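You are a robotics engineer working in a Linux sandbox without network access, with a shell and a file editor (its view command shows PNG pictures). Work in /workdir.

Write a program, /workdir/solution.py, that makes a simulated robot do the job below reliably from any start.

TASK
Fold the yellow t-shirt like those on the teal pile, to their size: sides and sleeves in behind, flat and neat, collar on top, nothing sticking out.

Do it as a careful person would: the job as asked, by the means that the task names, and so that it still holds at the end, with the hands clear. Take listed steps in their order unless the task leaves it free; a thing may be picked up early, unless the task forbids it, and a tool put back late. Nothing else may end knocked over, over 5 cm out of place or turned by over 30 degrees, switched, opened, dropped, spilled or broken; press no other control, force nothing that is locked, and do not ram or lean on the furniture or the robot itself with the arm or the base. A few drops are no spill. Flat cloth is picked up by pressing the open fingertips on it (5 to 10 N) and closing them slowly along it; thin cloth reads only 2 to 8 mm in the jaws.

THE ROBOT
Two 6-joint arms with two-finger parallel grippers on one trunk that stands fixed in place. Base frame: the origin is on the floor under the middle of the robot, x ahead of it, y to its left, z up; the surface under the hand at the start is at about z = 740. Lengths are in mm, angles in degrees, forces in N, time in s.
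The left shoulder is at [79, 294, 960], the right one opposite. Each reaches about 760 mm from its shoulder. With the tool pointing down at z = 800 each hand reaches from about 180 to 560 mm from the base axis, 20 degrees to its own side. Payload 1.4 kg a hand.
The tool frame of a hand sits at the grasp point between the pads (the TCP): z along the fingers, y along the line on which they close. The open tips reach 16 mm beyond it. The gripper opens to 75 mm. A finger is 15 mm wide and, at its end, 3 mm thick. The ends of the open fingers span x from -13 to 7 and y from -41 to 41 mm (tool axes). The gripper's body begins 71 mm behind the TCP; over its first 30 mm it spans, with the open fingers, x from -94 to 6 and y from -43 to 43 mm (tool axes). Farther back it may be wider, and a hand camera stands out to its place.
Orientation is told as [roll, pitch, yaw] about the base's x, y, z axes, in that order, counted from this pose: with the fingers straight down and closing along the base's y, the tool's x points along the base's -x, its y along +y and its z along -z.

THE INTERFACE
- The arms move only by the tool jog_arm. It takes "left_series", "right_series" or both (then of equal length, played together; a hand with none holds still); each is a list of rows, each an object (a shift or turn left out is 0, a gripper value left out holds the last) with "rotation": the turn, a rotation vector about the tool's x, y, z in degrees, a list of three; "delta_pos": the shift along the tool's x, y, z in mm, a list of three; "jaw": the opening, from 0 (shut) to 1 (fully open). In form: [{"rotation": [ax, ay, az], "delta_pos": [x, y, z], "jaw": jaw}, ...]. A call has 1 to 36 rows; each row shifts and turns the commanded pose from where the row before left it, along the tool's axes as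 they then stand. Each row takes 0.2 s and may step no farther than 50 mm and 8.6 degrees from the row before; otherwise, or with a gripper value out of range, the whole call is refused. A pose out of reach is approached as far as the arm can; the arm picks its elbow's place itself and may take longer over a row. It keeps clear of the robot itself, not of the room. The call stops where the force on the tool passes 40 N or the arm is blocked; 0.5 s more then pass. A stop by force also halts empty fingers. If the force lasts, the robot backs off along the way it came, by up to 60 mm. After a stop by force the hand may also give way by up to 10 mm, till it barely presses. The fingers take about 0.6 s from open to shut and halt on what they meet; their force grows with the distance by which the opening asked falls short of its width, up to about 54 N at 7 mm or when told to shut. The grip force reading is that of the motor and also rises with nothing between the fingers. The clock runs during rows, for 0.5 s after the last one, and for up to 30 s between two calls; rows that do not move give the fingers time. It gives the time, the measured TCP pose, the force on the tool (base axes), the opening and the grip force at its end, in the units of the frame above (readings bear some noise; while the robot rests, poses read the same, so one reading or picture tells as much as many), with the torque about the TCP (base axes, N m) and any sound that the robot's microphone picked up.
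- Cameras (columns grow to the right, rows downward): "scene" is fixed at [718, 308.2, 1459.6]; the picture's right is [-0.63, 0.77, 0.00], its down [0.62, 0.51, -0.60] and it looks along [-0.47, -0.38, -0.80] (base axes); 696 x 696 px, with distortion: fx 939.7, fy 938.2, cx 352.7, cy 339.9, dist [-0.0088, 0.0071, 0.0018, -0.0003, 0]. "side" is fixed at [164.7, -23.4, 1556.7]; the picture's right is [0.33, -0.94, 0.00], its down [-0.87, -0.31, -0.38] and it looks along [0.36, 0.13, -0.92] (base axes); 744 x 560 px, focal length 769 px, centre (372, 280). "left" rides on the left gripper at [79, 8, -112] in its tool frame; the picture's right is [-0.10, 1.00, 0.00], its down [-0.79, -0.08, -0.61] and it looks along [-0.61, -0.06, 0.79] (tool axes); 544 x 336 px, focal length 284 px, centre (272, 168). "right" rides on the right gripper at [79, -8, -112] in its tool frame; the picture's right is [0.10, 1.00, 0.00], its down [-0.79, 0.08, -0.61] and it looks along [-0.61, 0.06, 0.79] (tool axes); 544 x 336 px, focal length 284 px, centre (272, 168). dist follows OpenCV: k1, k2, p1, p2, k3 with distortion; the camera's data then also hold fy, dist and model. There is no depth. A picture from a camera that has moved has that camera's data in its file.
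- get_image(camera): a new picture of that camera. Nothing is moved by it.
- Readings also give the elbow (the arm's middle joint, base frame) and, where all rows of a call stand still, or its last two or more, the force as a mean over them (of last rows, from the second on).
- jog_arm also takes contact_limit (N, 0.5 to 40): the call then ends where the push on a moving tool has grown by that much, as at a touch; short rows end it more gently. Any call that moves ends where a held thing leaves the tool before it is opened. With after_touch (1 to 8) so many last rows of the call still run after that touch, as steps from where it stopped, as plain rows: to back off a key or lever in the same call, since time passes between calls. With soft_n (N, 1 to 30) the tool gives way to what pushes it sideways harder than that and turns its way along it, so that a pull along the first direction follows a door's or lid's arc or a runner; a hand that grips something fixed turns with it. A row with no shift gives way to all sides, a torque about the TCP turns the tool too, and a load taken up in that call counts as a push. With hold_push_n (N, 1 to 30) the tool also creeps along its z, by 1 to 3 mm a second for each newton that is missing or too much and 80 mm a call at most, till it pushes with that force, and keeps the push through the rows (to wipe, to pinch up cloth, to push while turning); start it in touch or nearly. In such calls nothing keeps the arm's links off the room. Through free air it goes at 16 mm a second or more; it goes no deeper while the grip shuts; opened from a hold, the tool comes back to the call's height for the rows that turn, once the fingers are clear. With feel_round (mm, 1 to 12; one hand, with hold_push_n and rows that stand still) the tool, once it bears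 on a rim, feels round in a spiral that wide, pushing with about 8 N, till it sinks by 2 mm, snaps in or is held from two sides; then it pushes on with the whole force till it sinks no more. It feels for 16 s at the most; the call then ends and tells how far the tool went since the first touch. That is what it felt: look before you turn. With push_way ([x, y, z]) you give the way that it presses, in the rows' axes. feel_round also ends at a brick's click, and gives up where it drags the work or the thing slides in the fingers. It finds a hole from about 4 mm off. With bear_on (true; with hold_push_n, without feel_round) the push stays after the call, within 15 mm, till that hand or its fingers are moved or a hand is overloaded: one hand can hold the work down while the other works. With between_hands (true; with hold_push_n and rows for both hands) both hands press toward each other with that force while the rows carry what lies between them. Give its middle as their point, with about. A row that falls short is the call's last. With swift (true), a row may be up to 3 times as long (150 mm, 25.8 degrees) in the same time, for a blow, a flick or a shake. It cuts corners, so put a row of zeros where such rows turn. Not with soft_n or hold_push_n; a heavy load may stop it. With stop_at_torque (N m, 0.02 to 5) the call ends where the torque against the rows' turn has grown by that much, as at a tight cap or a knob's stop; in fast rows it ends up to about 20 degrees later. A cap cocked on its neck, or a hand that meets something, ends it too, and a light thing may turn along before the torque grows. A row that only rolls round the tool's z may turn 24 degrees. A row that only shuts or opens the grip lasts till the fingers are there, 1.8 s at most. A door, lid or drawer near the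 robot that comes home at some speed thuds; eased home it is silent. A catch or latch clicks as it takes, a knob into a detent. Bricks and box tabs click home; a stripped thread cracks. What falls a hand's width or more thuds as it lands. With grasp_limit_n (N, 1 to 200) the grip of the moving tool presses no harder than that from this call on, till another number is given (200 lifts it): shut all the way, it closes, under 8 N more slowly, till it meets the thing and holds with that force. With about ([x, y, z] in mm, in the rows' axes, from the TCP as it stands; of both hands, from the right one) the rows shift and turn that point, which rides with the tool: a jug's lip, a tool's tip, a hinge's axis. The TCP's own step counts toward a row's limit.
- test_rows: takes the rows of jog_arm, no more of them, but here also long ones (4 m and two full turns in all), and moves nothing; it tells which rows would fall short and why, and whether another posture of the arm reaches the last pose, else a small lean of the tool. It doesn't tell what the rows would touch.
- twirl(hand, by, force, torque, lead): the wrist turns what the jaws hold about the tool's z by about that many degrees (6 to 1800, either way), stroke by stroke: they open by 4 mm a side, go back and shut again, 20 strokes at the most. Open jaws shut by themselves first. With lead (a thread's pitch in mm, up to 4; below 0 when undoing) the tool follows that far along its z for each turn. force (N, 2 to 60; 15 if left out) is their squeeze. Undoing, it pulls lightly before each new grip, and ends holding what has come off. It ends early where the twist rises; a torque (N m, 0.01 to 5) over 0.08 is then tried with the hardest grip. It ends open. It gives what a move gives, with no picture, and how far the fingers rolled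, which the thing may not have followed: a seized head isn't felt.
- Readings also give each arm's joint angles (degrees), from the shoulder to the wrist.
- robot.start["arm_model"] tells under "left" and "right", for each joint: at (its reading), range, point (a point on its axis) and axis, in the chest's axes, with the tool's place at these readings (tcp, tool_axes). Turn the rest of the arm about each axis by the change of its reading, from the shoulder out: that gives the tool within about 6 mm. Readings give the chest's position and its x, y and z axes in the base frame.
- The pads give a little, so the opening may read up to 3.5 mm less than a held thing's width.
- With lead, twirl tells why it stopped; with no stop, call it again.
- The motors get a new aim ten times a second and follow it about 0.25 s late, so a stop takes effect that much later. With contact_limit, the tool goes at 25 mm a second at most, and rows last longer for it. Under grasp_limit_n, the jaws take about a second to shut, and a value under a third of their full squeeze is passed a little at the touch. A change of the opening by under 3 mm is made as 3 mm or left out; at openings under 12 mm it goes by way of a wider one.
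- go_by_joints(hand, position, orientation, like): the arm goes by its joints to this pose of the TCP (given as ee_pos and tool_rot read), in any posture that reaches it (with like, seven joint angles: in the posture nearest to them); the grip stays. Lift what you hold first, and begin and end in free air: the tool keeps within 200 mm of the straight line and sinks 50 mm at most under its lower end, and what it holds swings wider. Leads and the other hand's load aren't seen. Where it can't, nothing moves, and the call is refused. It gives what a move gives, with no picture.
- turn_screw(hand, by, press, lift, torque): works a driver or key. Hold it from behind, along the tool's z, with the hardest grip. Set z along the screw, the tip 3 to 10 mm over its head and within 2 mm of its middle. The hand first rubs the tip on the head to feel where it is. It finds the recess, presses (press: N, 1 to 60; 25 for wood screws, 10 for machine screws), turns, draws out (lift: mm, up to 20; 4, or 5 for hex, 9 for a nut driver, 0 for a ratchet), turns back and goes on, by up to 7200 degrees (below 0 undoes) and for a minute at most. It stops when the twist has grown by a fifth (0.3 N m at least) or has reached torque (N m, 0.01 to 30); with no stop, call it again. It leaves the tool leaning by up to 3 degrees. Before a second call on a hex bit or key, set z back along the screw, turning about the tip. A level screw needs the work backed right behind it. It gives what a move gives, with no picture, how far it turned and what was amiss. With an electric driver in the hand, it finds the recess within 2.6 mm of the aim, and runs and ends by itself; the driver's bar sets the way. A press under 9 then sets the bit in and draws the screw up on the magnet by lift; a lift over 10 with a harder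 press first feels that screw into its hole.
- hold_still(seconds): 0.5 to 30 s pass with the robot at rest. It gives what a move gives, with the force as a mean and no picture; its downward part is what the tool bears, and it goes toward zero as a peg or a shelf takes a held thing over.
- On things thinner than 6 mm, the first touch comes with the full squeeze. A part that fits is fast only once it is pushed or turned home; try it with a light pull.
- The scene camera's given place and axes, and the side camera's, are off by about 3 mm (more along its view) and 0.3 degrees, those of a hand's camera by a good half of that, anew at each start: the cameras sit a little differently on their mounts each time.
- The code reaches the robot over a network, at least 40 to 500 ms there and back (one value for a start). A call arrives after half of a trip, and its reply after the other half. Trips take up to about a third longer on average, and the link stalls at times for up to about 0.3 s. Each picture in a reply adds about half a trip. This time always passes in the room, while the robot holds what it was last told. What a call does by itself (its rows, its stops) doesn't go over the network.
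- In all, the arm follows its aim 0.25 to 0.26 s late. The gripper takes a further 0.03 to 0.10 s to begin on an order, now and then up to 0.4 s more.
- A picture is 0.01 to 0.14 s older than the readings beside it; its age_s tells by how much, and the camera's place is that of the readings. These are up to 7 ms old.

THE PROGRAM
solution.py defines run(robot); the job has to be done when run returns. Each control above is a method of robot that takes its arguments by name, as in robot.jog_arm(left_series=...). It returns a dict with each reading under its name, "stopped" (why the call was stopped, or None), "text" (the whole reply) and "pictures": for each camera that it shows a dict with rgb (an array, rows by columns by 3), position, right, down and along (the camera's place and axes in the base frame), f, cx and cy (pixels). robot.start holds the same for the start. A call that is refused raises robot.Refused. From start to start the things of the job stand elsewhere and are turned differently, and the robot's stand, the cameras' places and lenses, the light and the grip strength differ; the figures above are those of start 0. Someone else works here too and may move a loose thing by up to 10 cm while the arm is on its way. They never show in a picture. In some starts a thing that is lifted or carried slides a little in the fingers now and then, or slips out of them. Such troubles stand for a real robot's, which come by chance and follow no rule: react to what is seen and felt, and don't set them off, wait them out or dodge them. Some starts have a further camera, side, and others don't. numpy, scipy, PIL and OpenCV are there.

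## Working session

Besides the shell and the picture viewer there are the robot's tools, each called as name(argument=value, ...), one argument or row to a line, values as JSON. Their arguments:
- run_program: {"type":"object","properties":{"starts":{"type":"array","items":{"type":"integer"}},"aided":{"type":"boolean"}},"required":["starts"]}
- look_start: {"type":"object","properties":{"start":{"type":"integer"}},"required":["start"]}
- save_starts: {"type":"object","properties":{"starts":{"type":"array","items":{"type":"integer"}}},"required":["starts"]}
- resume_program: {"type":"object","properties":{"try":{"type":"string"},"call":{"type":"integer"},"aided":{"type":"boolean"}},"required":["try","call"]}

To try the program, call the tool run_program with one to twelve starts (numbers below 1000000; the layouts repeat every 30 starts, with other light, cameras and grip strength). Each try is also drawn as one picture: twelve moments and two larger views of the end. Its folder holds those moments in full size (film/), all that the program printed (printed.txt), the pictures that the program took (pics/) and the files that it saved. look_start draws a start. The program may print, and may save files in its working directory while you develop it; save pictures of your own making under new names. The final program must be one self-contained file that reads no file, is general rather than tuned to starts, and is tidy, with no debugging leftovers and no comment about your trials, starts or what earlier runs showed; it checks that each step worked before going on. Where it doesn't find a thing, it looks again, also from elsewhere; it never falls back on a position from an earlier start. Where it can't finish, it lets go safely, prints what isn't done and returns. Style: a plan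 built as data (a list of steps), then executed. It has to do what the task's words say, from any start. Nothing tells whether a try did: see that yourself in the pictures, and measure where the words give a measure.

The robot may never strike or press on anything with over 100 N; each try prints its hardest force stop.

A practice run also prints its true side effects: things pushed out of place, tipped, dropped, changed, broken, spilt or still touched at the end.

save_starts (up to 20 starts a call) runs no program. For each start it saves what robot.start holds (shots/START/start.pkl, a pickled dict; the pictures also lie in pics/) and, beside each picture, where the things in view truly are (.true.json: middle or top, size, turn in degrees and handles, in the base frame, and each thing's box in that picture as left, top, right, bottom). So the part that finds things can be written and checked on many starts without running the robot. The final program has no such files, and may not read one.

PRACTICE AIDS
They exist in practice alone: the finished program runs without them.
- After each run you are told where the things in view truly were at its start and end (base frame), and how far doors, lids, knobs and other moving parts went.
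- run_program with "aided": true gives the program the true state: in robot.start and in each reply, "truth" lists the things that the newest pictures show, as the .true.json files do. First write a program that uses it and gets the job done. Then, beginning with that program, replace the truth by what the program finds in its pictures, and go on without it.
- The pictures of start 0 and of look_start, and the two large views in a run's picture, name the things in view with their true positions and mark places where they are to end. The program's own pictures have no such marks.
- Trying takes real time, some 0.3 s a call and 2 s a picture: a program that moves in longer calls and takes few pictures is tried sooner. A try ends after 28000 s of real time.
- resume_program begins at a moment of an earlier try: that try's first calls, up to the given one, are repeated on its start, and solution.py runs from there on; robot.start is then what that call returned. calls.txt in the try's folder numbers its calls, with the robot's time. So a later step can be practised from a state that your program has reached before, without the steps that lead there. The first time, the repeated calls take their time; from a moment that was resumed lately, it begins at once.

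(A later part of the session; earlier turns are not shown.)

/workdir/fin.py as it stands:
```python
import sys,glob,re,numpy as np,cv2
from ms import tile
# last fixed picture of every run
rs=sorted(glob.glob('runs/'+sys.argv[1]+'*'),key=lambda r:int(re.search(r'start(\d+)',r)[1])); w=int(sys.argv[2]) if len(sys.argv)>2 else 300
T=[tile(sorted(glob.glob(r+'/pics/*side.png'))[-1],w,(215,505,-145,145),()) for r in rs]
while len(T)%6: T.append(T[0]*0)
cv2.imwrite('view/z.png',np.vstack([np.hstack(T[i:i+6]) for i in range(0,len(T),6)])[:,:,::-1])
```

run_program(
  starts=[600744,600775,600806,600837,600868,600899,600930,600961,600992,601023,601054,601085],
)

```text
start 600744: the program ran to its end; ended at 254 s after 112 calls; force stops 0; side effects: none; picture: runs/037_start600744/film.png
truly, at the start (base frame, mm): yellow t-shirt middle [421.0, 31.0, 742.0], its own corners (two of the hem, then the upper outer ends) [[186.0, -68.0, 742.0], [256.0, 225.0, 742.0], [572.0, 232.0, 743.0], [466.0, -216.0, 743.0]], the middle of its top edge [596.0, -11.0, 742.0], 100% lying open; folded teal t-shirt middle [399.0, -372.0, 770.0], turned -111.0 degrees; folded teal t-shirt middle [402.0, -370.0, 750.0], turned -113.0 degrees; glazed lid middle [364.0, 545.0, 758.0], turned 0.0 degrees
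truly, at the end (base frame, mm): yellow t-shirt middle [384.0, -3.0, 750.0], its own corners (two of the hem, then the upper outer ends) [[292.0, -35.0, 750.0], [294.0, 36.0, 750.0], [352.0, -48.0, 749.0], [359.0, 40.0, 754.0]], the middle of its top edge [292.0, 0.0, 747.0], 28% lying open; glazed lid middle [364.0, 545.0, 758.0], turned 0.0 degrees; folded teal t-shirt middle [399.0, -372.0, 770.0], turned -111.0 degrees; folded teal t-shirt middle [402.0, -370.0, 750.0], turned -113.0 degrees; divider rack middle [364.0, 725.0, 753.0], turned -90.0 degrees
The shirt is folded to about 189 x 178 mm.

start 600775: the program ran to its end; ended at 126 s after 79 calls; force stops 0; side effects: none; picture: runs/037_start600775/film.png
truly, at the start (base frame, mm): yellow t-shirt middle [410.0, -4.0, 742.0], its own corners (two of the hem, then the upper outer ends) [[182.0, -117.0, 742.0], [234.0, 180.0, 742.0], [549.0, 205.0, 743.0], [469.0, -248.0, 743.0]], the middle of its top edge [587.0, -35.0, 742.0], 100% lying open; folded teal t-shirt middle [364.0, -428.0, 770.0], turned -73.0 degrees; folded teal t-shirt middle [368.0, -418.0, 750.0], turned -75.0 degrees; glazed lid middle [364.0, 495.0, 758.0], turned 0.0 degrees
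truly, at the end (base frame, mm): yellow t-shirt middle [384.0, -10.0, 751.0], its own corners (two of the hem, then the upper outer ends) [[303.0, -49.0, 750.0], [298.0, 24.0, 750.0], [349.0, -41.0, 749.0], [350.0, 21.0, 754.0]], the middle of its top edge [286.0, 0.0, 746.0], 29% lying open; folded teal t-shirt middle [364.0, -428.0, 770.0], turned -73.0 degrees; folded teal t-shirt middle [368.0, -418.0, 750.0], turned -75.0 degrees; glazed lid middle [364.0, 495.0, 758.0], turned 0.0 degrees; short divider middle [364.0, 675.0, 770.0], turned 0.0 degrees; divider rack middle [364.0, 675.0, 753.0], turned -90.0 degrees; short divider middle [364.0, 707.0, 770.0], turned 0.0 degrees
The shirt is folded to about 202 x 188 mm.

start 600806: the program ran to its end; ended at 166 s after 88 calls; force stops 0; side effects: none; picture: runs/037_start600806/film.png
truly, at the start (base frame, mm): yellow t-shirt middle [382.0, 84.0, 742.0], its own corners (two of the hem, then the upper outer ends) [[189.0, -82.0, 742.0], [166.0, 219.0, 742.0], [465.0, 322.0, 743.0], [500.0, -137.0, 743.0]], the middle of its top edge [561.0, 98.0, 742.0], 100% lying open; folded teal t-shirt middle [328.0, -318.0, 770.0], turned -100.0 degrees; folded teal t-shirt middle [333.0, -314.0, 750.0], turned -102.0 degrees
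truly, at the end (base frame, mm): yellow t-shirt middle [391.0, 4.0, 751.0], its own corners (two of the hem, then the upper outer ends) [[298.0, -28.0, 751.0], [315.0, 50.0, 752.0], [346.0, -15.0, 745.0], [359.0, 40.0, 755.0]], the middle of its top edge [302.0, 1.0, 747.0], 28% lying open; glazed lid middle [314.0, 595.0, 758.0], turned 0.0 degrees; folded teal t-shirt middle [328.0, -318.0, 770.0], turned -100.0 degrees; folded teal t-shirt middle [333.0, -314.0, 750.0], turned -102.0 degrees
The shirt is folded to about 195 x 190 mm.

start 600837: the program ran to its end; ended at 146 s after 99 calls; force stops 0; side effects: none; picture: runs/037_start600837/film.png
truly, at the start (base frame, mm): yellow t-shirt middle [451.0, 85.0, 742.0], its own corners (two of the hem, then the upper outer ends) [[233.0, -47.0, 742.0], [260.0, 253.0, 742.0], [572.0, 305.0, 743.0], [531.0, -154.0, 743.0]], the middle of its top edge [630.0, 69.0, 742.0], 100% lying open; folded teal t-shirt middle [459.0, -367.0, 770.0], turned -89.0 degrees; folded teal t-shirt middle [465.0, -362.0, 750.0], turned -92.0 degrees
truly, at the end (base frame, mm): yellow t-shirt middle [387.0, -1.0, 750.0], its own corners (two of the hem, then the upper outer ends) [[307.0, -44.0, 749.0], [311.0, 39.0, 749.0], [381.0, -15.0, 746.0], [355.0, 14.0, 746.0]], the middle of its top edge [288.0, 5.0, 742.0], 30% lying open; glazed lid middle [414.0, 595.0, 758.0], turned 0.0 degrees; folded teal t-shirt middle [459.0, -367.0, 770.0], turned -89.0 degrees; folded teal t-shirt middle [465.0, -362.0, 750.0], turned -92.0 degrees
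The shirt is folded to about 196 x 193 mm.

start 600868: the program ran to its end; ended at 144 s after 83 calls; force stops 0; side effects: none; picture: runs/037_start600868/film.png
truly, at the start (base frame, mm): yellow t-shirt middle [470.0, 96.0, 742.0], its own corners (two of the hem, then the upper outer ends) [[289.0, -83.0, 742.0], [245.0, 215.0, 742.0], [537.0, 338.0, 743.0], [603.0, -118.0, 743.0]], the middle of its top edge [648.0, 122.0, 742.0], 100% lying open; folded teal t-shirt middle [428.0, -348.0, 770.0], turned -78.0 degrees; folded teal t-shirt middle [432.0, -338.0, 750.0], turned -80.0 degrees; glazed lid middle [414.0, 595.0, 758.0], turned 0.0 degrees
truly, at the end (base frame, mm): yellow t-shirt middle [389.0, -3.0, 751.0], its own corners (two of the hem, then the upper outer ends) [[304.0, -32.0, 754.0], [310.0, 29.0, 750.0], [380.0, -27.0, 745.0], [355.0, 37.0, 754.0]], the middle of its top edge [296.0, -6.0, 742.0], 28% lying open; folded teal t-shirt middle [428.0, -348.0, 770.0], turned -78.0 degrees; glazed lid middle [414.0, 595.0, 758.0], turned 0.0 degrees; folded teal t-shirt middle [432.0, -338.0, 750.0], turned -80.0 degrees
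The shirt is folded to about 196 x 183 mm.

start 600899: the program ran to its end; ended at 144 s after 87 calls; force stops 0; side effects: none; picture: runs/037_start600899/film.png
truly, at the start (base frame, mm): yellow t-shirt middle [463.0, 146.0, 742.0], its own corners (two of the hem, then the upper outer ends) [[290.0, -41.0, 742.0], [233.0, 255.0, 742.0], [518.0, 391.0, 743.0], [606.0, -61.0, 743.0]], the middle of its top edge [639.0, 180.0, 742.0], 100% lying open; folded teal t-shirt middle [378.0, -245.0, 770.0], turned -85.0 degrees; folded teal t-shirt middle [384.0, -238.0, 750.0], turned -88.0 degrees
truly, at the end (base frame, mm): yellow t-shirt middle [394.0, -7.0, 751.0], its own corners (two of the hem, then the upper outer ends) [[315.0, -25.0, 755.0], [319.0, 41.0, 750.0], [372.0, -33.0, 751.0], [360.0, 39.0, 753.0]], the middle of its top edge [297.0, -11.0, 743.0], 30% lying open; glazed lid middle [414.0, 645.0, 758.0], turned 0.0 degrees; folded teal t-shirt middle [378.0, -245.0, 770.0], turned -85.0 degrees; folded teal t-shirt middle [384.0, -238.0, 750.0], turned -88.0 degrees
The shirt is folded to about 198 x 180 mm.

start 600930: the program ran to its end; ended at 163 s after 87 calls; force stops 0; side effects: none; picture: runs/037_start600930/film.png
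truly, at the start (base frame, mm): yellow t-shirt middle [558.0, 68.0, 742.0], its own corners (two of the hem, then the upper outer ends) [[360.0, -92.0, 742.0], [346.0, 209.0, 742.0], [648.0, 303.0, 743.0], [670.0, -157.0, 743.0]], the middle of its top edge [738.0, 77.0, 742.0], 100% lying open; folded teal t-shirt middle [542.0, -320.0, 770.0], turned -96.0 degrees; folded teal t-shirt middle [547.0, -315.0, 750.0], turned -98.0 degrees
truly, at the end (base frame, mm): yellow t-shirt middle [391.0, 2.0, 750.0], its own corners (two of the hem, then the upper outer ends) [[301.0, -32.0, 749.0], [304.0, 51.0, 752.0], [371.0, -31.0, 748.0], [364.0, 46.0, 755.0]], the middle of its top edge [298.0, 16.0, 748.0], 29% lying open; glazed lid middle [464.0, 595.0, 758.0], turned 0.0 degrees; folded teal t-shirt middle [542.0, -320.0, 770.0], turned -96.0 degrees; folded teal t-shirt middle [547.0, -315.0, 750.0], turned -98.0 degrees; short divider middle [464.0, 775.0, 770.0], turned 0.0 degrees; divider rack middle [464.0, 775.0, 753.0], turned -90.0 degrees; short divider middle [464.0, 807.0, 770.0], turned 0.0 degrees
The shirt is folded to about 193 x 185 mm.

start 600961: the program ran to its end; ended at 144 s after 87 calls; force stops 0; side effects: none; picture: runs/037_start600961/film.png
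truly, at the start (base frame, mm): yellow t-shirt middle [504.0, -11.0, 742.0], its own corners (two of the hem, then the upper outer ends) [[283.0, -137.0, 742.0], [317.0, 162.0, 742.0], [630.0, 207.0, 743.0], [578.0, -251.0, 743.0]], the middle of its top edge [683.0, -31.0, 742.0], 100% lying open; folded teal t-shirt middle [386.0, -440.0, 770.0], turned -95.0 degrees; folded teal t-shirt middle [392.0, -436.0, 750.0], turned -97.0 degrees; glazed lid middle [414.0, 495.0, 758.0], turned 0.0 degrees
truly, at the end (base frame, mm): yellow t-shirt middle [395.0, 8.0, 751.0], its own corners (two of the hem, then the upper outer ends) [[310.0, -29.0, 755.0], [321.0, 46.0, 749.0], [367.0, 2.0, 745.0], [356.0, 26.0, 757.0]], the middle of its top edge [297.0, 1.0, 744.0], 31% lying open; folded teal t-shirt middle [386.0, -440.0, 770.0], turned -95.0 degrees; folded teal t-shirt middle [392.0, -436.0, 750.0], turned -97.0 degrees; glazed lid middle [414.0, 495.0, 758.0], turned 0.0 degrees
The shirt is folded to about 202 x 200 mm.

start 600992: the program ran to its end; ended at 156 s after 79 calls; force stops 0; side effects: none; picture: runs/037_start600992/film.png
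truly, at the start (base frame, mm): yellow t-shirt middle [457.0, -52.0, 742.0], its own corners (two of the hem, then the upper outer ends) [[321.0, -267.0, 742.0], [212.0, 14.0, 742.0], [468.0, 199.0, 743.0], [635.0, -230.0, 743.0]], the middle of its top edge [625.0, 13.0, 742.0], 100% lying open; folded teal t-shirt middle [322.0, -465.0, 770.0], turned -76.0 degrees; folded teal t-shirt middle [326.0, -455.0, 750.0], turned -78.0 degrees
truly, at the end (base frame, mm): yellow t-shirt middle [395.0, 5.0, 751.0], its own corners (two of the hem, then the upper outer ends) [[306.0, -31.0, 754.0], [312.0, 45.0, 756.0], [365.0, -23.0, 745.0], [365.0, 43.0, 759.0]], the middle of its top edge [303.0, 5.0, 748.0], 29% lying open; folded teal t-shirt middle [322.0, -465.0, 770.0], turned -76.0 degrees; folded teal t-shirt middle [326.0, -455.0, 750.0], turned -78.0 degrees; glazed lid middle [364.0, 445.0, 758.0], turned 0.0 degrees
The shirt is folded to about 195 x 183 mm.

start 601023: the program ran to its end; ended at 150 s after 87 calls; force stops 0; side effects: none; picture: runs/037_start601023/film.png
truly, at the start (base frame, mm): yellow t-shirt middle [483.0, 50.0, 742.0], its own corners (two of the hem, then the upper outer ends) [[256.0, -64.0, 742.0], [306.0, 233.0, 742.0], [621.0, 260.0, 743.0], [544.0, -194.0, 743.0]], the middle of its top edge [660.0, 20.0, 742.0], 100% lying open; folded teal t-shirt middle [452.0, -371.0, 770.0], turned -110.0 degrees; folded teal t-shirt middle [455.0, -369.0, 750.0], turned -112.0 degrees
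truly, at the end (base frame, mm): yellow t-shirt middle [396.0, -2.0, 751.0], its own corners (two of the hem, then the upper outer ends) [[310.0, -32.0, 749.0], [319.0, 37.0, 749.0], [352.0, -35.0, 755.0], [367.0, 43.0, 755.0]], the middle of its top edge [299.0, -9.0, 742.0], 29% lying open; glazed lid middle [414.0, 545.0, 758.0], turned 0.0 degrees; folded teal t-shirt middle [452.0, -371.0, 770.0], turned -110.0 degrees; folded teal t-shirt middle [455.0, -369.0, 750.0], turned -112.0 degrees
The shirt is folded to about 202 x 183 mm.

start 601054: the program ran to its end; ended at 160 s after 87 calls; force stops 0; side effects: none; picture: runs/037_start601054/film.png
truly, at the start (base frame, mm): yellow t-shirt middle [465.0, 48.0, 742.0], its own corners (two of the hem, then the upper outer ends) [[239.0, -68.0, 742.0], [286.0, 229.0, 742.0], [601.0, 260.0, 743.0], [528.0, -195.0, 743.0]], the middle of its top edge [643.0, 20.0, 742.0], 100% lying open; folded teal t-shirt middle [443.0, -389.0, 770.0], turned -97.0 degrees; folded teal t-shirt middle [448.0, -384.0, 750.0], turned -99.0 degrees
truly, at the end (base frame, mm): yellow t-shirt middle [395.0, 9.0, 751.0], its own corners (two of the hem, then the upper outer ends) [[300.0, -37.0, 751.0], [305.0, 34.0, 751.0], [396.0, 7.0, 745.0], [376.0, 57.0, 757.0]], the middle of its top edge [305.0, 7.0, 747.0], 28% lying open; glazed lid middle [414.0, 545.0, 758.0], turned 0.0 degrees; folded teal t-shirt middle [443.0, -389.0, 770.0], turned -97.0 degrees; folded teal t-shirt middle [448.0, -384.0, 750.0], turned -99.0 degrees
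The shirt is folded to about 193 x 186 mm.

start 601085: the program ran to its end; ended at 144 s after 91 calls; force stops 0; side effects: none; picture: runs/037_start601085/film.png
truly, at the start (base frame, mm): yellow t-shirt middle [453.0, -45.0, 742.0], its own corners (two of the hem, then the upper outer ends) [[255.0, -205.0, 742.0], [241.0, 96.0, 742.0], [543.0, 190.0, 743.0], [565.0, -270.0, 743.0]], the middle of its top edge [633.0, -36.0, 742.0], 100% lying open; folded teal t-shirt middle [414.0, -486.0, 770.0], turned -65.0 degrees; folded teal t-shirt middle [416.0, -476.0, 750.0], turned -68.0 degrees
truly, at the end (base frame, mm): yellow t-shirt middle [388.0, -2.0, 751.0], its own corners (two of the hem, then the upper outer ends) [[308.0, -46.0, 755.0], [304.0, 23.0, 750.0], [369.0, -23.0, 745.0], [345.0, 29.0, 756.0]], the middle of its top edge [292.0, 0.0, 742.0], 29% lying open; folded teal t-shirt middle [414.0, -486.0, 770.0], turned -65.0 degrees; folded teal t-shirt middle [416.0, -476.0, 750.0], turned -68.0 degrees; glazed lid middle [414.0, 445.0, 758.0], turned 0.0 degrees
The shirt is folded to about 198 x 189 mm.
```

```bash
cd /workdir && python3 fin.py 037 300; cat runs/037_start*/printed.txt
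```

```text
The shirt is folded to about 189 x 178 mm.
The shirt is folded to about 202 x 188 mm.
The shirt is folded to about 195 x 190 mm.
The shirt is folded to about 196 x 193 mm.
The shirt is folded to about 196 x 183 mm.
The shirt is folded to about 198 x 180 mm.
The shirt is folded to about 193 x 185 mm.
The shirt is folded to about 202 x 200 mm.
The shirt is folded to about 195 x 183 mm.
The shirt is folded to about 202 x 183 mm.
The shirt is folded to about 193 x 186 mm.
The shirt is folded to about 198 x 189 mm.
```

View /workdir/view/z.png

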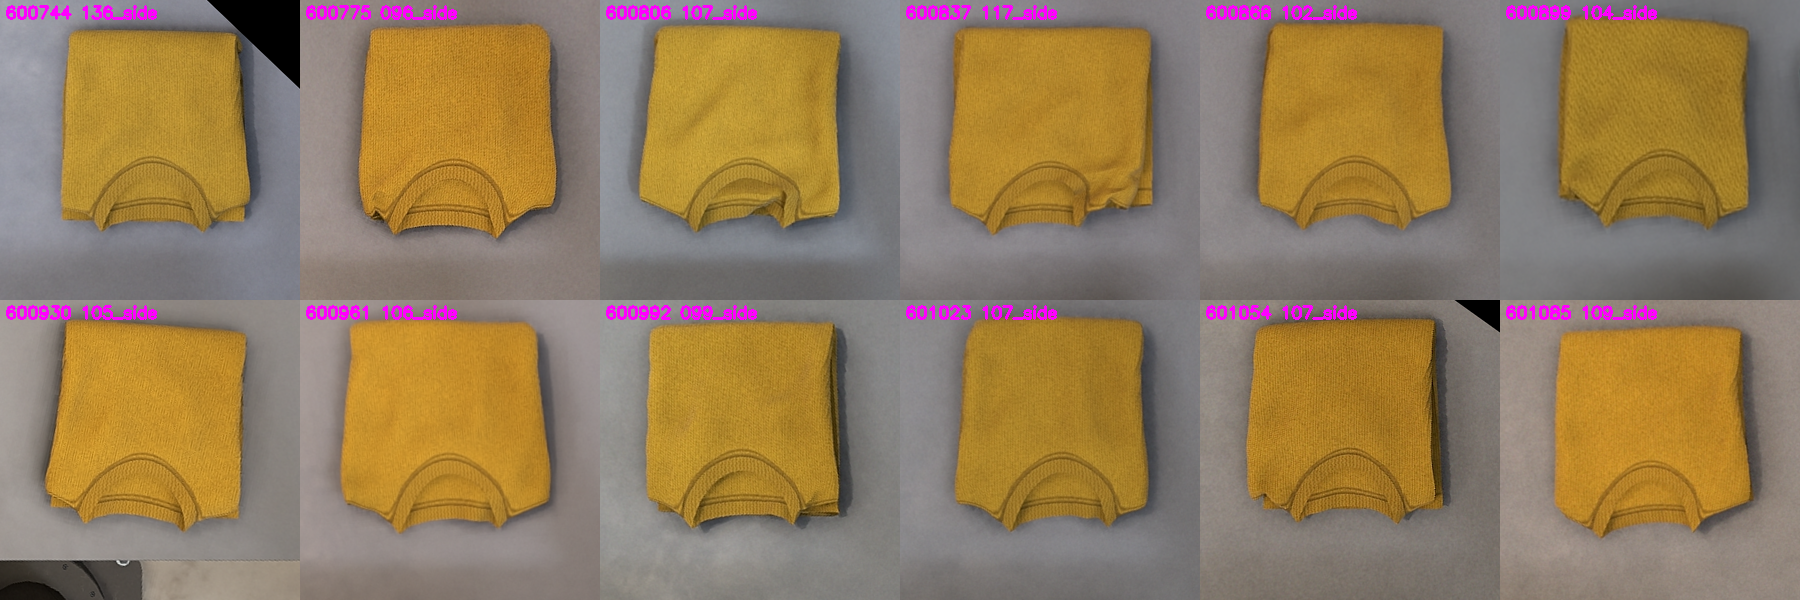

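run_program(
  starts=[700026,700057,700088,700119,700150,700181,700212,700243,700274,700305,700336,700367],
)

```text
start 700026: the program ran to its end; ended at 145 s after 87 calls; force stops 0; side effects: none; picture: runs/038_start700026/film.png
truly, at the start (base frame, mm): yellow t-shirt middle [494.0, 130.0, 742.0], its own corners (two of the hem, then the upper outer ends) [[294.0, -27.0, 742.0], [284.0, 274.0, 742.0], [587.0, 364.0, 743.0], [602.0, -97.0, 743.0]], the middle of its top edge [674.0, 136.0, 742.0], 100% lying open; folded teal t-shirt middle [409.0, -300.0, 770.0], turned -93.0 degrees; folded teal t-shirt middle [415.0, -296.0, 750.0], turned -95.0 degrees
truly, at the end (base frame, mm): yellow t-shirt middle [398.0, 0.0, 750.0], its own corners (two of the hem, then the upper outer ends) [[318.0, -37.0, 750.0], [316.0, 33.0, 750.0], [358.0, -35.0, 748.0], [372.0, 44.0, 753.0]], the middle of its top edge [302.0, -3.0, 742.0], 29% lying open; folded teal t-shirt middle [409.0, -300.0, 770.0], turned -93.0 degrees; folded teal t-shirt middle [415.0, -296.0, 750.0], turned -95.0 degrees; glazed lid middle [464.0, 645.0, 758.0], turned 0.0 degrees
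The shirt is folded to about 195 x 181 mm.

start 700057: the program ran to its end; ended at 173 s after 100 calls; force stops 0; side effects: none; picture: runs/038_start700057/film.png
truly, at the start (base frame, mm): yellow t-shirt middle [426.0, 105.0, 742.0], its own corners (two of the hem, then the upper outer ends) [[222.0, -47.0, 742.0], [220.0, 254.0, 742.0], [525.0, 336.0, 743.0], [528.0, -124.0, 743.0]], the middle of its top edge [606.0, 106.0, 742.0], 100% lying open; folded teal t-shirt middle [375.0, -294.0, 770.0], turned -100.0 degrees; folded teal t-shirt middle [379.0, -290.0, 750.0], turned -103.0 degrees
truly, at the end (base frame, mm): yellow t-shirt middle [392.0, -2.0, 751.0], its own corners (two of the hem, then the upper outer ends) [[306.0, -36.0, 749.0], [304.0, 19.0, 753.0], [357.0, -46.0, 751.0], [367.0, 39.0, 754.0]], the middle of its top edge [303.0, -15.0, 747.0], 27% lying open; folded teal t-shirt middle [375.0, -294.0, 770.0], turned -100.0 degrees; folded teal t-shirt middle [379.0, -290.0, 750.0], turned -103.0 degrees
The shirt is folded to about 191 x 177 mm.

start 700088: the program ran to its end; ended at 129 s after 79 calls; force stops 0; side effects: none; picture: runs/038_start700088/film.png
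truly, at the start (base frame, mm): yellow t-shirt middle [436.0, 58.0, 742.0], its own corners (two of the hem, then the upper outer ends) [[205.0, -49.0, 742.0], [264.0, 246.0, 742.0], [580.0, 264.0, 743.0], [490.0, -188.0, 743.0]], the middle of its top edge [612.0, 23.0, 742.0], 100% lying open; folded teal t-shirt middle [315.0, -343.0, 770.0], turned -113.0 degrees; folded teal t-shirt middle [318.0, -341.0, 750.0], turned -115.0 degrees
truly, at the end (base frame, mm): yellow t-shirt middle [390.0, 1.0, 750.0], its own corners (two of the hem, then the upper outer ends) [[297.0, -29.0, 750.0], [303.0, 57.0, 750.0], [375.0, -21.0, 745.0], [355.0, 33.0, 750.0]], the middle of its top edge [294.0, 1.0, 748.0], 29% lying open; folded teal t-shirt middle [315.0, -343.0, 770.0], turned -113.0 degrees; folded teal t-shirt middle [318.0, -341.0, 750.0], turned -115.0 degrees
The shirt is folded to about 196 x 181 mm.

start 700119: the program ran to its end; ended at 143 s after 79 calls; force stops 0; side effects: none; picture: runs/038_start700119/film.png
truly, at the start (base frame, mm): yellow t-shirt middle [395.0, 121.0, 742.0], its own corners (two of the hem, then the upper outer ends) [[187.0, -26.0, 742.0], [192.0, 275.0, 742.0], [500.0, 350.0, 743.0], [492.0, -111.0, 743.0]], the middle of its top edge [575.0, 118.0, 742.0], 100% lying open; folded teal t-shirt middle [312.0, -290.0, 770.0], turned -84.0 degrees; folded teal t-shirt middle [318.0, -282.0, 750.0], turned -87.0 degrees; glazed lid middle [364.0, 645.0, 758.0], turned 0.0 degrees
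truly, at the end (base frame, mm): yellow t-shirt middle [392.0, 0.0, 751.0], its own corners (two of the hem, then the upper outer ends) [[310.0, -30.0, 750.0], [316.0, 32.0, 750.0], [363.0, -33.0, 748.0], [358.0, 46.0, 754.0]], the middle of its top edge [295.0, 7.0, 742.0], 28% lying open; folded teal t-shirt middle [312.0, -290.0, 770.0], turned -84.0 degrees; glazed lid middle [364.0, 645.0, 758.0], turned 0.0 degrees; folded teal t-shirt middle [318.0, -282.0, 750.0], turned -87.0 degrees
The shirt is folded to about 199 x 181 mm.

start 700150: the program ran to its end; ended at 134 s after 87 calls; force stops 0; side effects: none; picture: runs/038_start700150/film.png
truly, at the start (base frame, mm): yellow t-shirt middle [504.0, -48.0, 742.0], its own corners (two of the hem, then the upper outer ends) [[300.0, -200.0, 742.0], [298.0, 102.0, 742.0], [604.0, 183.0, 743.0], [606.0, -278.0, 743.0]], the middle of its top edge [684.0, -47.0, 742.0], 100% lying open; folded teal t-shirt middle [452.0, -461.0, 770.0], turned -88.0 degrees; folded teal t-shirt middle [458.0, -456.0, 750.0], turned -91.0 degrees
truly, at the end (base frame, mm): yellow t-shirt middle [392.0, 6.0, 751.0], its own corners (two of the hem, then the upper outer ends) [[313.0, -28.0, 754.0], [319.0, 58.0, 751.0], [342.0, 0.0, 745.0], [353.0, 37.0, 751.0]], the middle of its top edge [296.0, -8.0, 742.0], 31% lying open; glazed lid middle [414.0, 495.0, 758.0], turned 0.0 degrees; folded teal t-shirt middle [452.0, -461.0, 770.0], turned -88.0 degrees; folded teal t-shirt middle [458.0, -456.0, 750.0], turned -91.0 degrees
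The shirt is folded to about 200 x 199 mm.

start 700181: the program ran to its end; ended at 136 s after 83 calls; force stops 0; side effects: none; picture: runs/038_start700181/film.png
truly, at the start (base frame, mm): yellow t-shirt middle [452.0, -12.0, 742.0], its own corners (two of the hem, then the upper outer ends) [[291.0, -209.0, 742.0], [216.0, 83.0, 742.0], [492.0, 236.0, 743.0], [607.0, -210.0, 743.0]], the middle of its top edge [626.0, 33.0, 742.0], 100% lying open; folded teal t-shirt middle [364.0, -448.0, 770.0], turned -86.0 degrees; folded teal t-shirt middle [370.0, -442.0, 750.0], turned -89.0 degrees
truly, at the end (base frame, mm): yellow t-shirt middle [392.0, 0.0, 751.0], its own corners (two of the hem, then the upper outer ends) [[305.0, -40.0, 750.0], [315.0, 33.0, 749.0], [366.0, -16.0, 745.0], [351.0, 18.0, 752.0]], the middle of its top edge [295.0, -6.0, 747.0], 28% lying open; folded teal t-shirt middle [364.0, -448.0, 770.0], turned -86.0 degrees; glazed lid middle [364.0, 495.0, 758.0], turned 0.0 degrees; folded teal t-shirt middle [370.0, -442.0, 750.0], turned -89.0 degrees; short divider middle [364.0, 675.0, 770.0], turned 0.0 degrees; divider rack middle [364.0, 675.0, 753.0], turned -90.0 degrees; short divider middle [364.0, 707.0, 770.0], turned 0.0 degrees
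The shirt is folded to about 198 x 184 mm.

start 700212: the program ran to its end; ended at 138 s after 87 calls; force stops 0; side effects: none; picture: runs/038_start700212/film.png
truly, at the start (base frame, mm): yellow t-shirt middle [458.0, 43.0, 742.0], its own corners (two of the hem, then the upper outer ends) [[253.0, -108.0, 742.0], [252.0, 193.0, 742.0], [558.0, 274.0, 743.0], [560.0, -187.0, 743.0]], the middle of its top edge [638.0, 44.0, 742.0], 100% lying open; folded teal t-shirt middle [454.0, -393.0, 770.0], turned -81.0 degrees; folded teal t-shirt middle [459.0, -384.0, 750.0], turned -83.0 degrees; glazed lid middle [414.0, 545.0, 758.0], turned 0.0 degrees
truly, at the end (base frame, mm): yellow t-shirt middle [394.0, -2.0, 751.0], its own corners (two of the hem, then the upper outer ends) [[304.0, -40.0, 755.0], [300.0, 35.0, 750.0], [368.0, -41.0, 751.0], [365.0, 26.0, 755.0]], the middle of its top edge [303.0, -12.0, 748.0], 29% lying open; glazed lid middle [414.0, 545.0, 758.0], turned 0.0 degrees; folded teal t-shirt middle [454.0, -393.0, 770.0], turned -81.0 degrees; folded teal t-shirt middle [459.0, -384.0, 750.0], turned -83.0 degrees
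The shirt is folded to about 194 x 187 mm.

start 700243: the program ran to its end; ended at 151 s after 87 calls; force stops 0; side effects: none; picture: runs/038_start700243/film.png
truly, at the start (base frame, mm): yellow t-shirt middle [494.0, 53.0, 742.0], its own corners (two of the hem, then the upper outer ends) [[296.0, -107.0, 742.0], [282.0, 194.0, 742.0], [584.0, 288.0, 743.0], [605.0, -172.0, 743.0]], the middle of its top edge [674.0, 61.0, 742.0], 100% lying open; folded teal t-shirt middle [359.0, -417.0, 770.0], turned -93.0 degrees; folded teal t-shirt middle [365.0, -412.0, 750.0], turned -95.0 degrees; glazed lid middle [414.0, 545.0, 758.0], turned 0.0 degrees
truly, at the end (base frame, mm): yellow t-shirt middle [389.0, 4.0, 750.0], its own corners (two of the hem, then the upper outer ends) [[294.0, -31.0, 750.0], [305.0, 55.0, 751.0], [359.0, -22.0, 747.0], [360.0, 44.0, 754.0]], the middle of its top edge [297.0, 8.0, 747.0], 29% lying open; folded teal t-shirt middle [359.0, -417.0, 770.0], turned -93.0 degrees; folded teal t-shirt middle [365.0, -412.0, 750.0], turned -95.0 degrees; glazed lid middle [414.0, 545.0, 758.0], turned 0.0 degrees; short divider middle [414.0, 725.0, 770.0], turned 0.0 degrees; divider rack middle [414.0, 725.0, 753.0], turned -90.0 degrees; short divider middle [414.0, 757.0, 770.0], turned 0.0 degrees
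The shirt is folded to about 191 x 188 mm.

start 700274: the program ran to its end; ended at 150 s after 87 calls; force stops 0; side effects: none; picture: runs/038_start700274/film.png
truly, at the start (base frame, mm): yellow t-shirt middle [430.0, 53.0, 742.0], its own corners (two of the hem, then the upper outer ends) [[211.0, -78.0, 742.0], [240.0, 222.0, 742.0], [552.0, 272.0, 743.0], [508.0, -186.0, 743.0]], the middle of its top edge [609.0, 35.0, 742.0], 100% lying open; folded teal t-shirt middle [324.0, -381.0, 770.0], turned -103.0 degrees; folded teal t-shirt middle [328.0, -377.0, 750.0], turned -105.0 degrees
truly, at the end (base frame, mm): yellow t-shirt middle [387.0, -2.0, 751.0], its own corners (two of the hem, then the upper outer ends) [[310.0, -27.0, 754.0], [318.0, 47.0, 749.0], [350.0, -23.0, 746.0], [343.0, 31.0, 752.0]], the middle of its top edge [288.0, -19.0, 745.0], 29% lying open; folded teal t-shirt middle [324.0, -381.0, 770.0], turned -103.0 degrees; folded teal t-shirt middle [328.0, -377.0, 750.0], turned -105.0 degrees; glazed lid middle [364.0, 545.0, 758.0], turned 0.0 degrees
The shirt is folded to about 204 x 189 mm.

start 700305: the program ran to its end; ended at 131 s after 79 calls; force stops 0; side effects: none; picture: runs/038_start700305/film.png
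truly, at the start (base frame, mm): yellow t-shirt middle [457.0, 123.0, 742.0], its own corners (two of the hem, then the upper outer ends) [[230.0, 7.0, 742.0], [279.0, 305.0, 742.0], [593.0, 334.0, 743.0], [520.0, -120.0, 743.0]], the middle of its top edge [634.0, 94.0, 742.0], 100% lying open; folded teal t-shirt middle [413.0, -344.0, 770.0], turned -94.0 degrees; folded teal t-shirt middle [419.0, -339.0, 750.0], turned -97.0 degrees
truly, at the end (base frame, mm): yellow t-shirt middle [390.0, -4.0, 752.0], its own corners (two of the hem, then the upper outer ends) [[307.0, -46.0, 750.0], [305.0, 36.0, 754.0], [360.0, -41.0, 749.0], [361.0, 18.0, 749.0]], the middle of its top edge [294.0, -6.0, 747.0], 27% lying open; folded teal t-shirt middle [413.0, -344.0, 770.0], turned -94.0 degrees; glazed lid middle [414.0, 595.0, 758.0], turned 0.0 degrees; folded teal t-shirt middle [419.0, -339.0, 750.0], turned -97.0 degrees
The shirt is folded to about 195 x 186 mm.

start 700336: the program ran to its end; ended at 182 s after 87 calls; force stops 0; side effects: none; picture: runs/038_start700336/film.png
truly, at the start (base frame, mm): yellow t-shirt middle [525.0, 110.0, 742.0], its own corners (two of the hem, then the upper outer ends) [[329.0, -52.0, 742.0], [312.0, 249.0, 742.0], [612.0, 346.0, 743.0], [639.0, -114.0, 743.0]], the middle of its top edge [705.0, 121.0, 742.0], 100% lying open; folded teal t-shirt middle [537.0, -263.0, 770.0], turned -93.0 degrees; folded teal t-shirt middle [542.0, -258.0, 750.0], turned -95.0 degrees
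truly, at the end (base frame, mm): yellow t-shirt middle [400.0, -6.0, 751.0], its own corners (two of the hem, then the upper outer ends) [[313.0, -24.0, 755.0], [320.0, 46.0, 751.0], [398.0, -25.0, 745.0], [362.0, 41.0, 756.0]], the middle of its top edge [304.0, -12.0, 756.0], 28% lying open; glazed lid middle [464.0, 645.0, 758.0], turned 0.0 degrees; folded teal t-shirt middle [537.0, -263.0, 770.0], turned -93.0 degrees; folded teal t-shirt middle [542.0, -258.0, 750.0], turned -95.0 degrees
The shirt is folded to about 194 x 182 mm.

start 700367: the program ran to its end; ended at 168 s after 92 calls; force stops 0; side effects: none; picture: runs/038_start700367/film.png
truly, at the start (base frame, mm): yellow t-shirt middle [505.0, 2.0, 742.0], its own corners (two of the hem, then the upper outer ends) [[335.0, -188.0, 742.0], [273.0, 107.0, 742.0], [556.0, 248.0, 743.0], [651.0, -202.0, 743.0]], the middle of its top edge [681.0, 39.0, 742.0], 100% lying open; folded teal t-shirt middle [395.0, -398.0, 770.0], turned -92.0 degrees; folded teal t-shirt middle [401.0, -393.0, 750.0], turned -95.0 degrees
truly, at the end (base frame, mm): yellow t-shirt middle [396.0, -2.0, 752.0], its own corners (two of the hem, then the upper outer ends) [[305.0, -36.0, 761.0], [302.0, 38.0, 754.0], [405.0, -27.0, 748.0], [367.0, 52.0, 757.0]], the middle of its top edge [306.0, 8.0, 747.0], 27% lying open; folded teal t-shirt middle [395.0, -398.0, 770.0], turned -92.0 degrees; glazed lid middle [414.0, 495.0, 758.0], turned 0.0 degrees; folded teal t-shirt middle [401.0, -393.0, 750.0], turned -95.0 degrees
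The shirt is folded to about 188 x 175 mm.
```

View /workdir/runs/037_start600744/film.png

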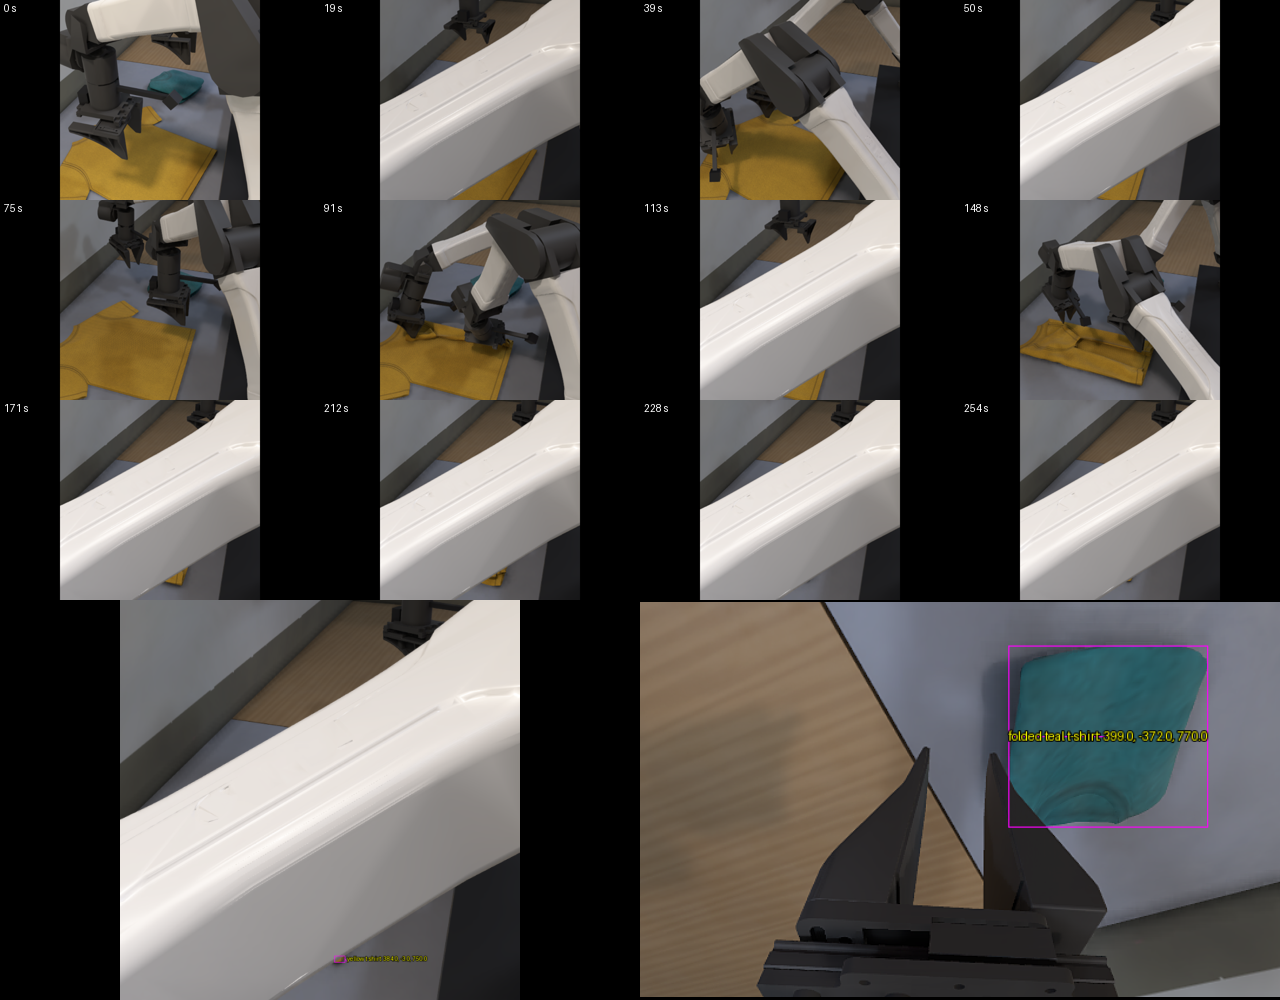

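```bash
cd /workdir && cut -c1-110 runs/037_start600744/calls.txt | head -130
```

```text
1 2.5 s jog_arm
2 2.8 s get_image
3 3.3 s get_image
4 7.8 s jog_arm
5 8.1 s get_image
6 12.0 s jog_arm
7 18.6 s jog_arm
8 18.9 s get_image
9 22.8 s jog_arm
10 23.2 s get_image
11 23.6 s get_image
12 28.0 s jog_arm
13 28.3 s get_image
14 32.2 s jog_arm
15 38.6 s jog_arm
16 38.8 s get_image
17 40.6 s jog_arm
18 43.6 s jog_arm
19 45.4 s jog_arm
20 48.8 s jog_arm
21 49.1 s get_image
22 49.7 s get_image
23 54.0 s jog_arm
24 54.5 s get_image
25 58.5 s jog_arm
26 64.7 s jog_arm
27 65.0 s get_image
28 69.0 s jog_arm
29 75.3 s jog_arm
30 76.9 s jog_arm
31 77.1 s get_image
32 77.7 s get_image
33 78.1 s get_image
34 79.5 s jog_arm
35 80.6 s jog_arm
36 80.9 s get_image
37 81.3 s get_image
38 86.1 s jog_arm
39 87.3 s jog_arm
40 91.2 s jog_arm
41 92.4 s jog_arm
42 94.0 s jog_arm
43 97.8 s jog_arm
44 98.1 s get_image
45 98.6 s get_image
46 102.8 s jog_arm
47 103.1 s get_image
48 107.0 s jog_arm
49 113.5 s jog_arm
50 113.7 s get_image
51 117.7 s jog_arm
52 124.3 s jog_arm
53 125.9 s jog_arm
54 126.2 s get_image
55 126.7 s get_image
56 127.1 s get_image
57 128.5 s jog_arm
58 129.8 s jog_arm
59 130.1 s get_image
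60 130.5 s get_image
61 139.6 s jog_arm
62 140.8 s jog_arm
63 144.8 s jog_arm
64 146.0 s jog_arm
65 147.6 s jog_arm
66 151.5 s jog_arm
67 151.8 s get_image
68 152.2 s get_image
69 156.5 s jog_arm
70 156.9 s get_image
71 160.8 s jog_arm
72 166.9 s jog_arm
73 167.2 s get_image
74 171.1 s jog_arm
75 177.8 s jog_arm
76 179.4 s jog_arm
77 179.7 s get_image
78 180.2 s get_image
79 180.7 s get_image
80 182.2 s jog_arm
81 183.6 s jog_arm
82 183.9 s get_image
83 184.3 s get_image
84 185.8 s jog_arm
85 187.1 s jog_arm
86 187.4 s get_image
87 187.9 s get_image
88 197.1 s jog_arm
89 198.5 s jog_arm
90 203.9 s jog_arm
91 205.5 s jog_arm
92 207.1 s jog_arm
93 212.1 s jog_arm
94 212.4 s get_image
95 212.8 s get_image
96 217.2 s jog_arm
97 217.4 s get_image
98 219.4 s jog_arm
99 221.6 s jog_arm
100 223.4 s jog_arm
101 226.9 s jog_arm
102 227.2 s get_image
103 227.7 s get_image
104 232.9 s jog_arm
105 233.1 s get_image
106 236.7 s jog_arm
107 240.5 s jog_arm
108 244.6 s jog_arm
109 248.7 s jog_arm
110 252.7 s jog_arm
111 252.9 s get_image
112 253.5 s get_image
```

```bash
cd /workdir && python3 fin.py 038 300
```

```text
(no output)
```

View /workdir/view/z.png

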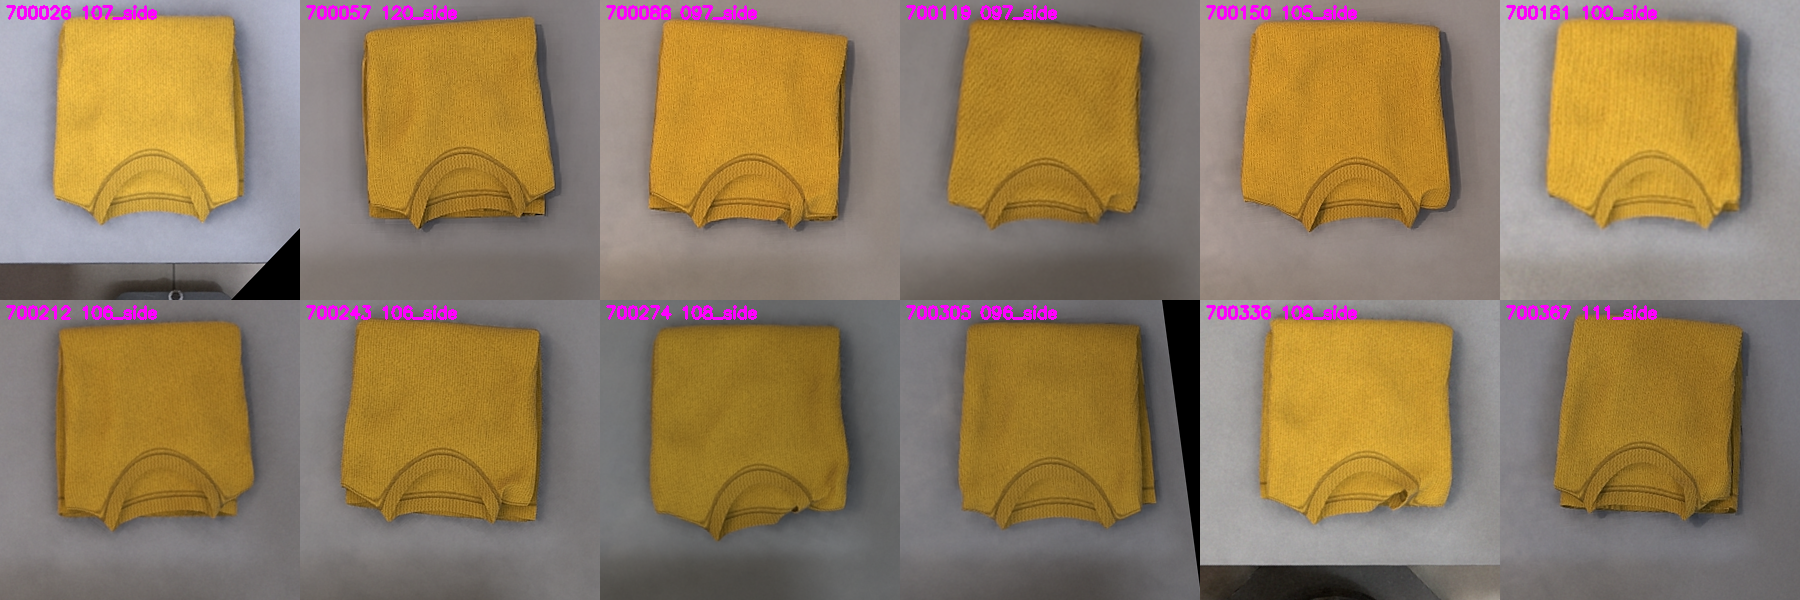

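```bash
cd /workdir && cat fin.py; ls runs/038_start700336/pics | tail -12; ls runs/038_start700336/film
```

```text
import sys,glob,re,numpy as np,cv2
from ms import tile
# last fixed picture of every run
rs=sorted(glob.glob('runs/'+sys.argv[1]+'*'),key=lambda r:int(re.search(r'start(\d+)',r)[1])); w=int(sys.argv[2]) if len(sys.argv)>2 else 300
T=[tile(sorted(glob.glob(r+'/pics/*side.png'))[-1],w,(215,505,-145,145),()) for r in rs]
while len(T)%6: T.append(T[0]*0)
cv2.imwrite('view/z.png',np.vstack([np.hstack(T[i:i+6]) for i in range(0,len(T),6)])[:,:,::-1])
091_side.json
091_side.png
097_side.json
097_side.png
098_scene.json
098_scene.png
100_side.json
100_side.png
108_side.json
108_side.png
109_scene.json
109_scene.png
00_0s.png
01_16s.png
02_31s.png
03_47s.png
04_60s.png
05_73s.png
06_90s.png
07_101s.png
08_130s.png
09_139s.png
10_164s.png
11_182s.png
```

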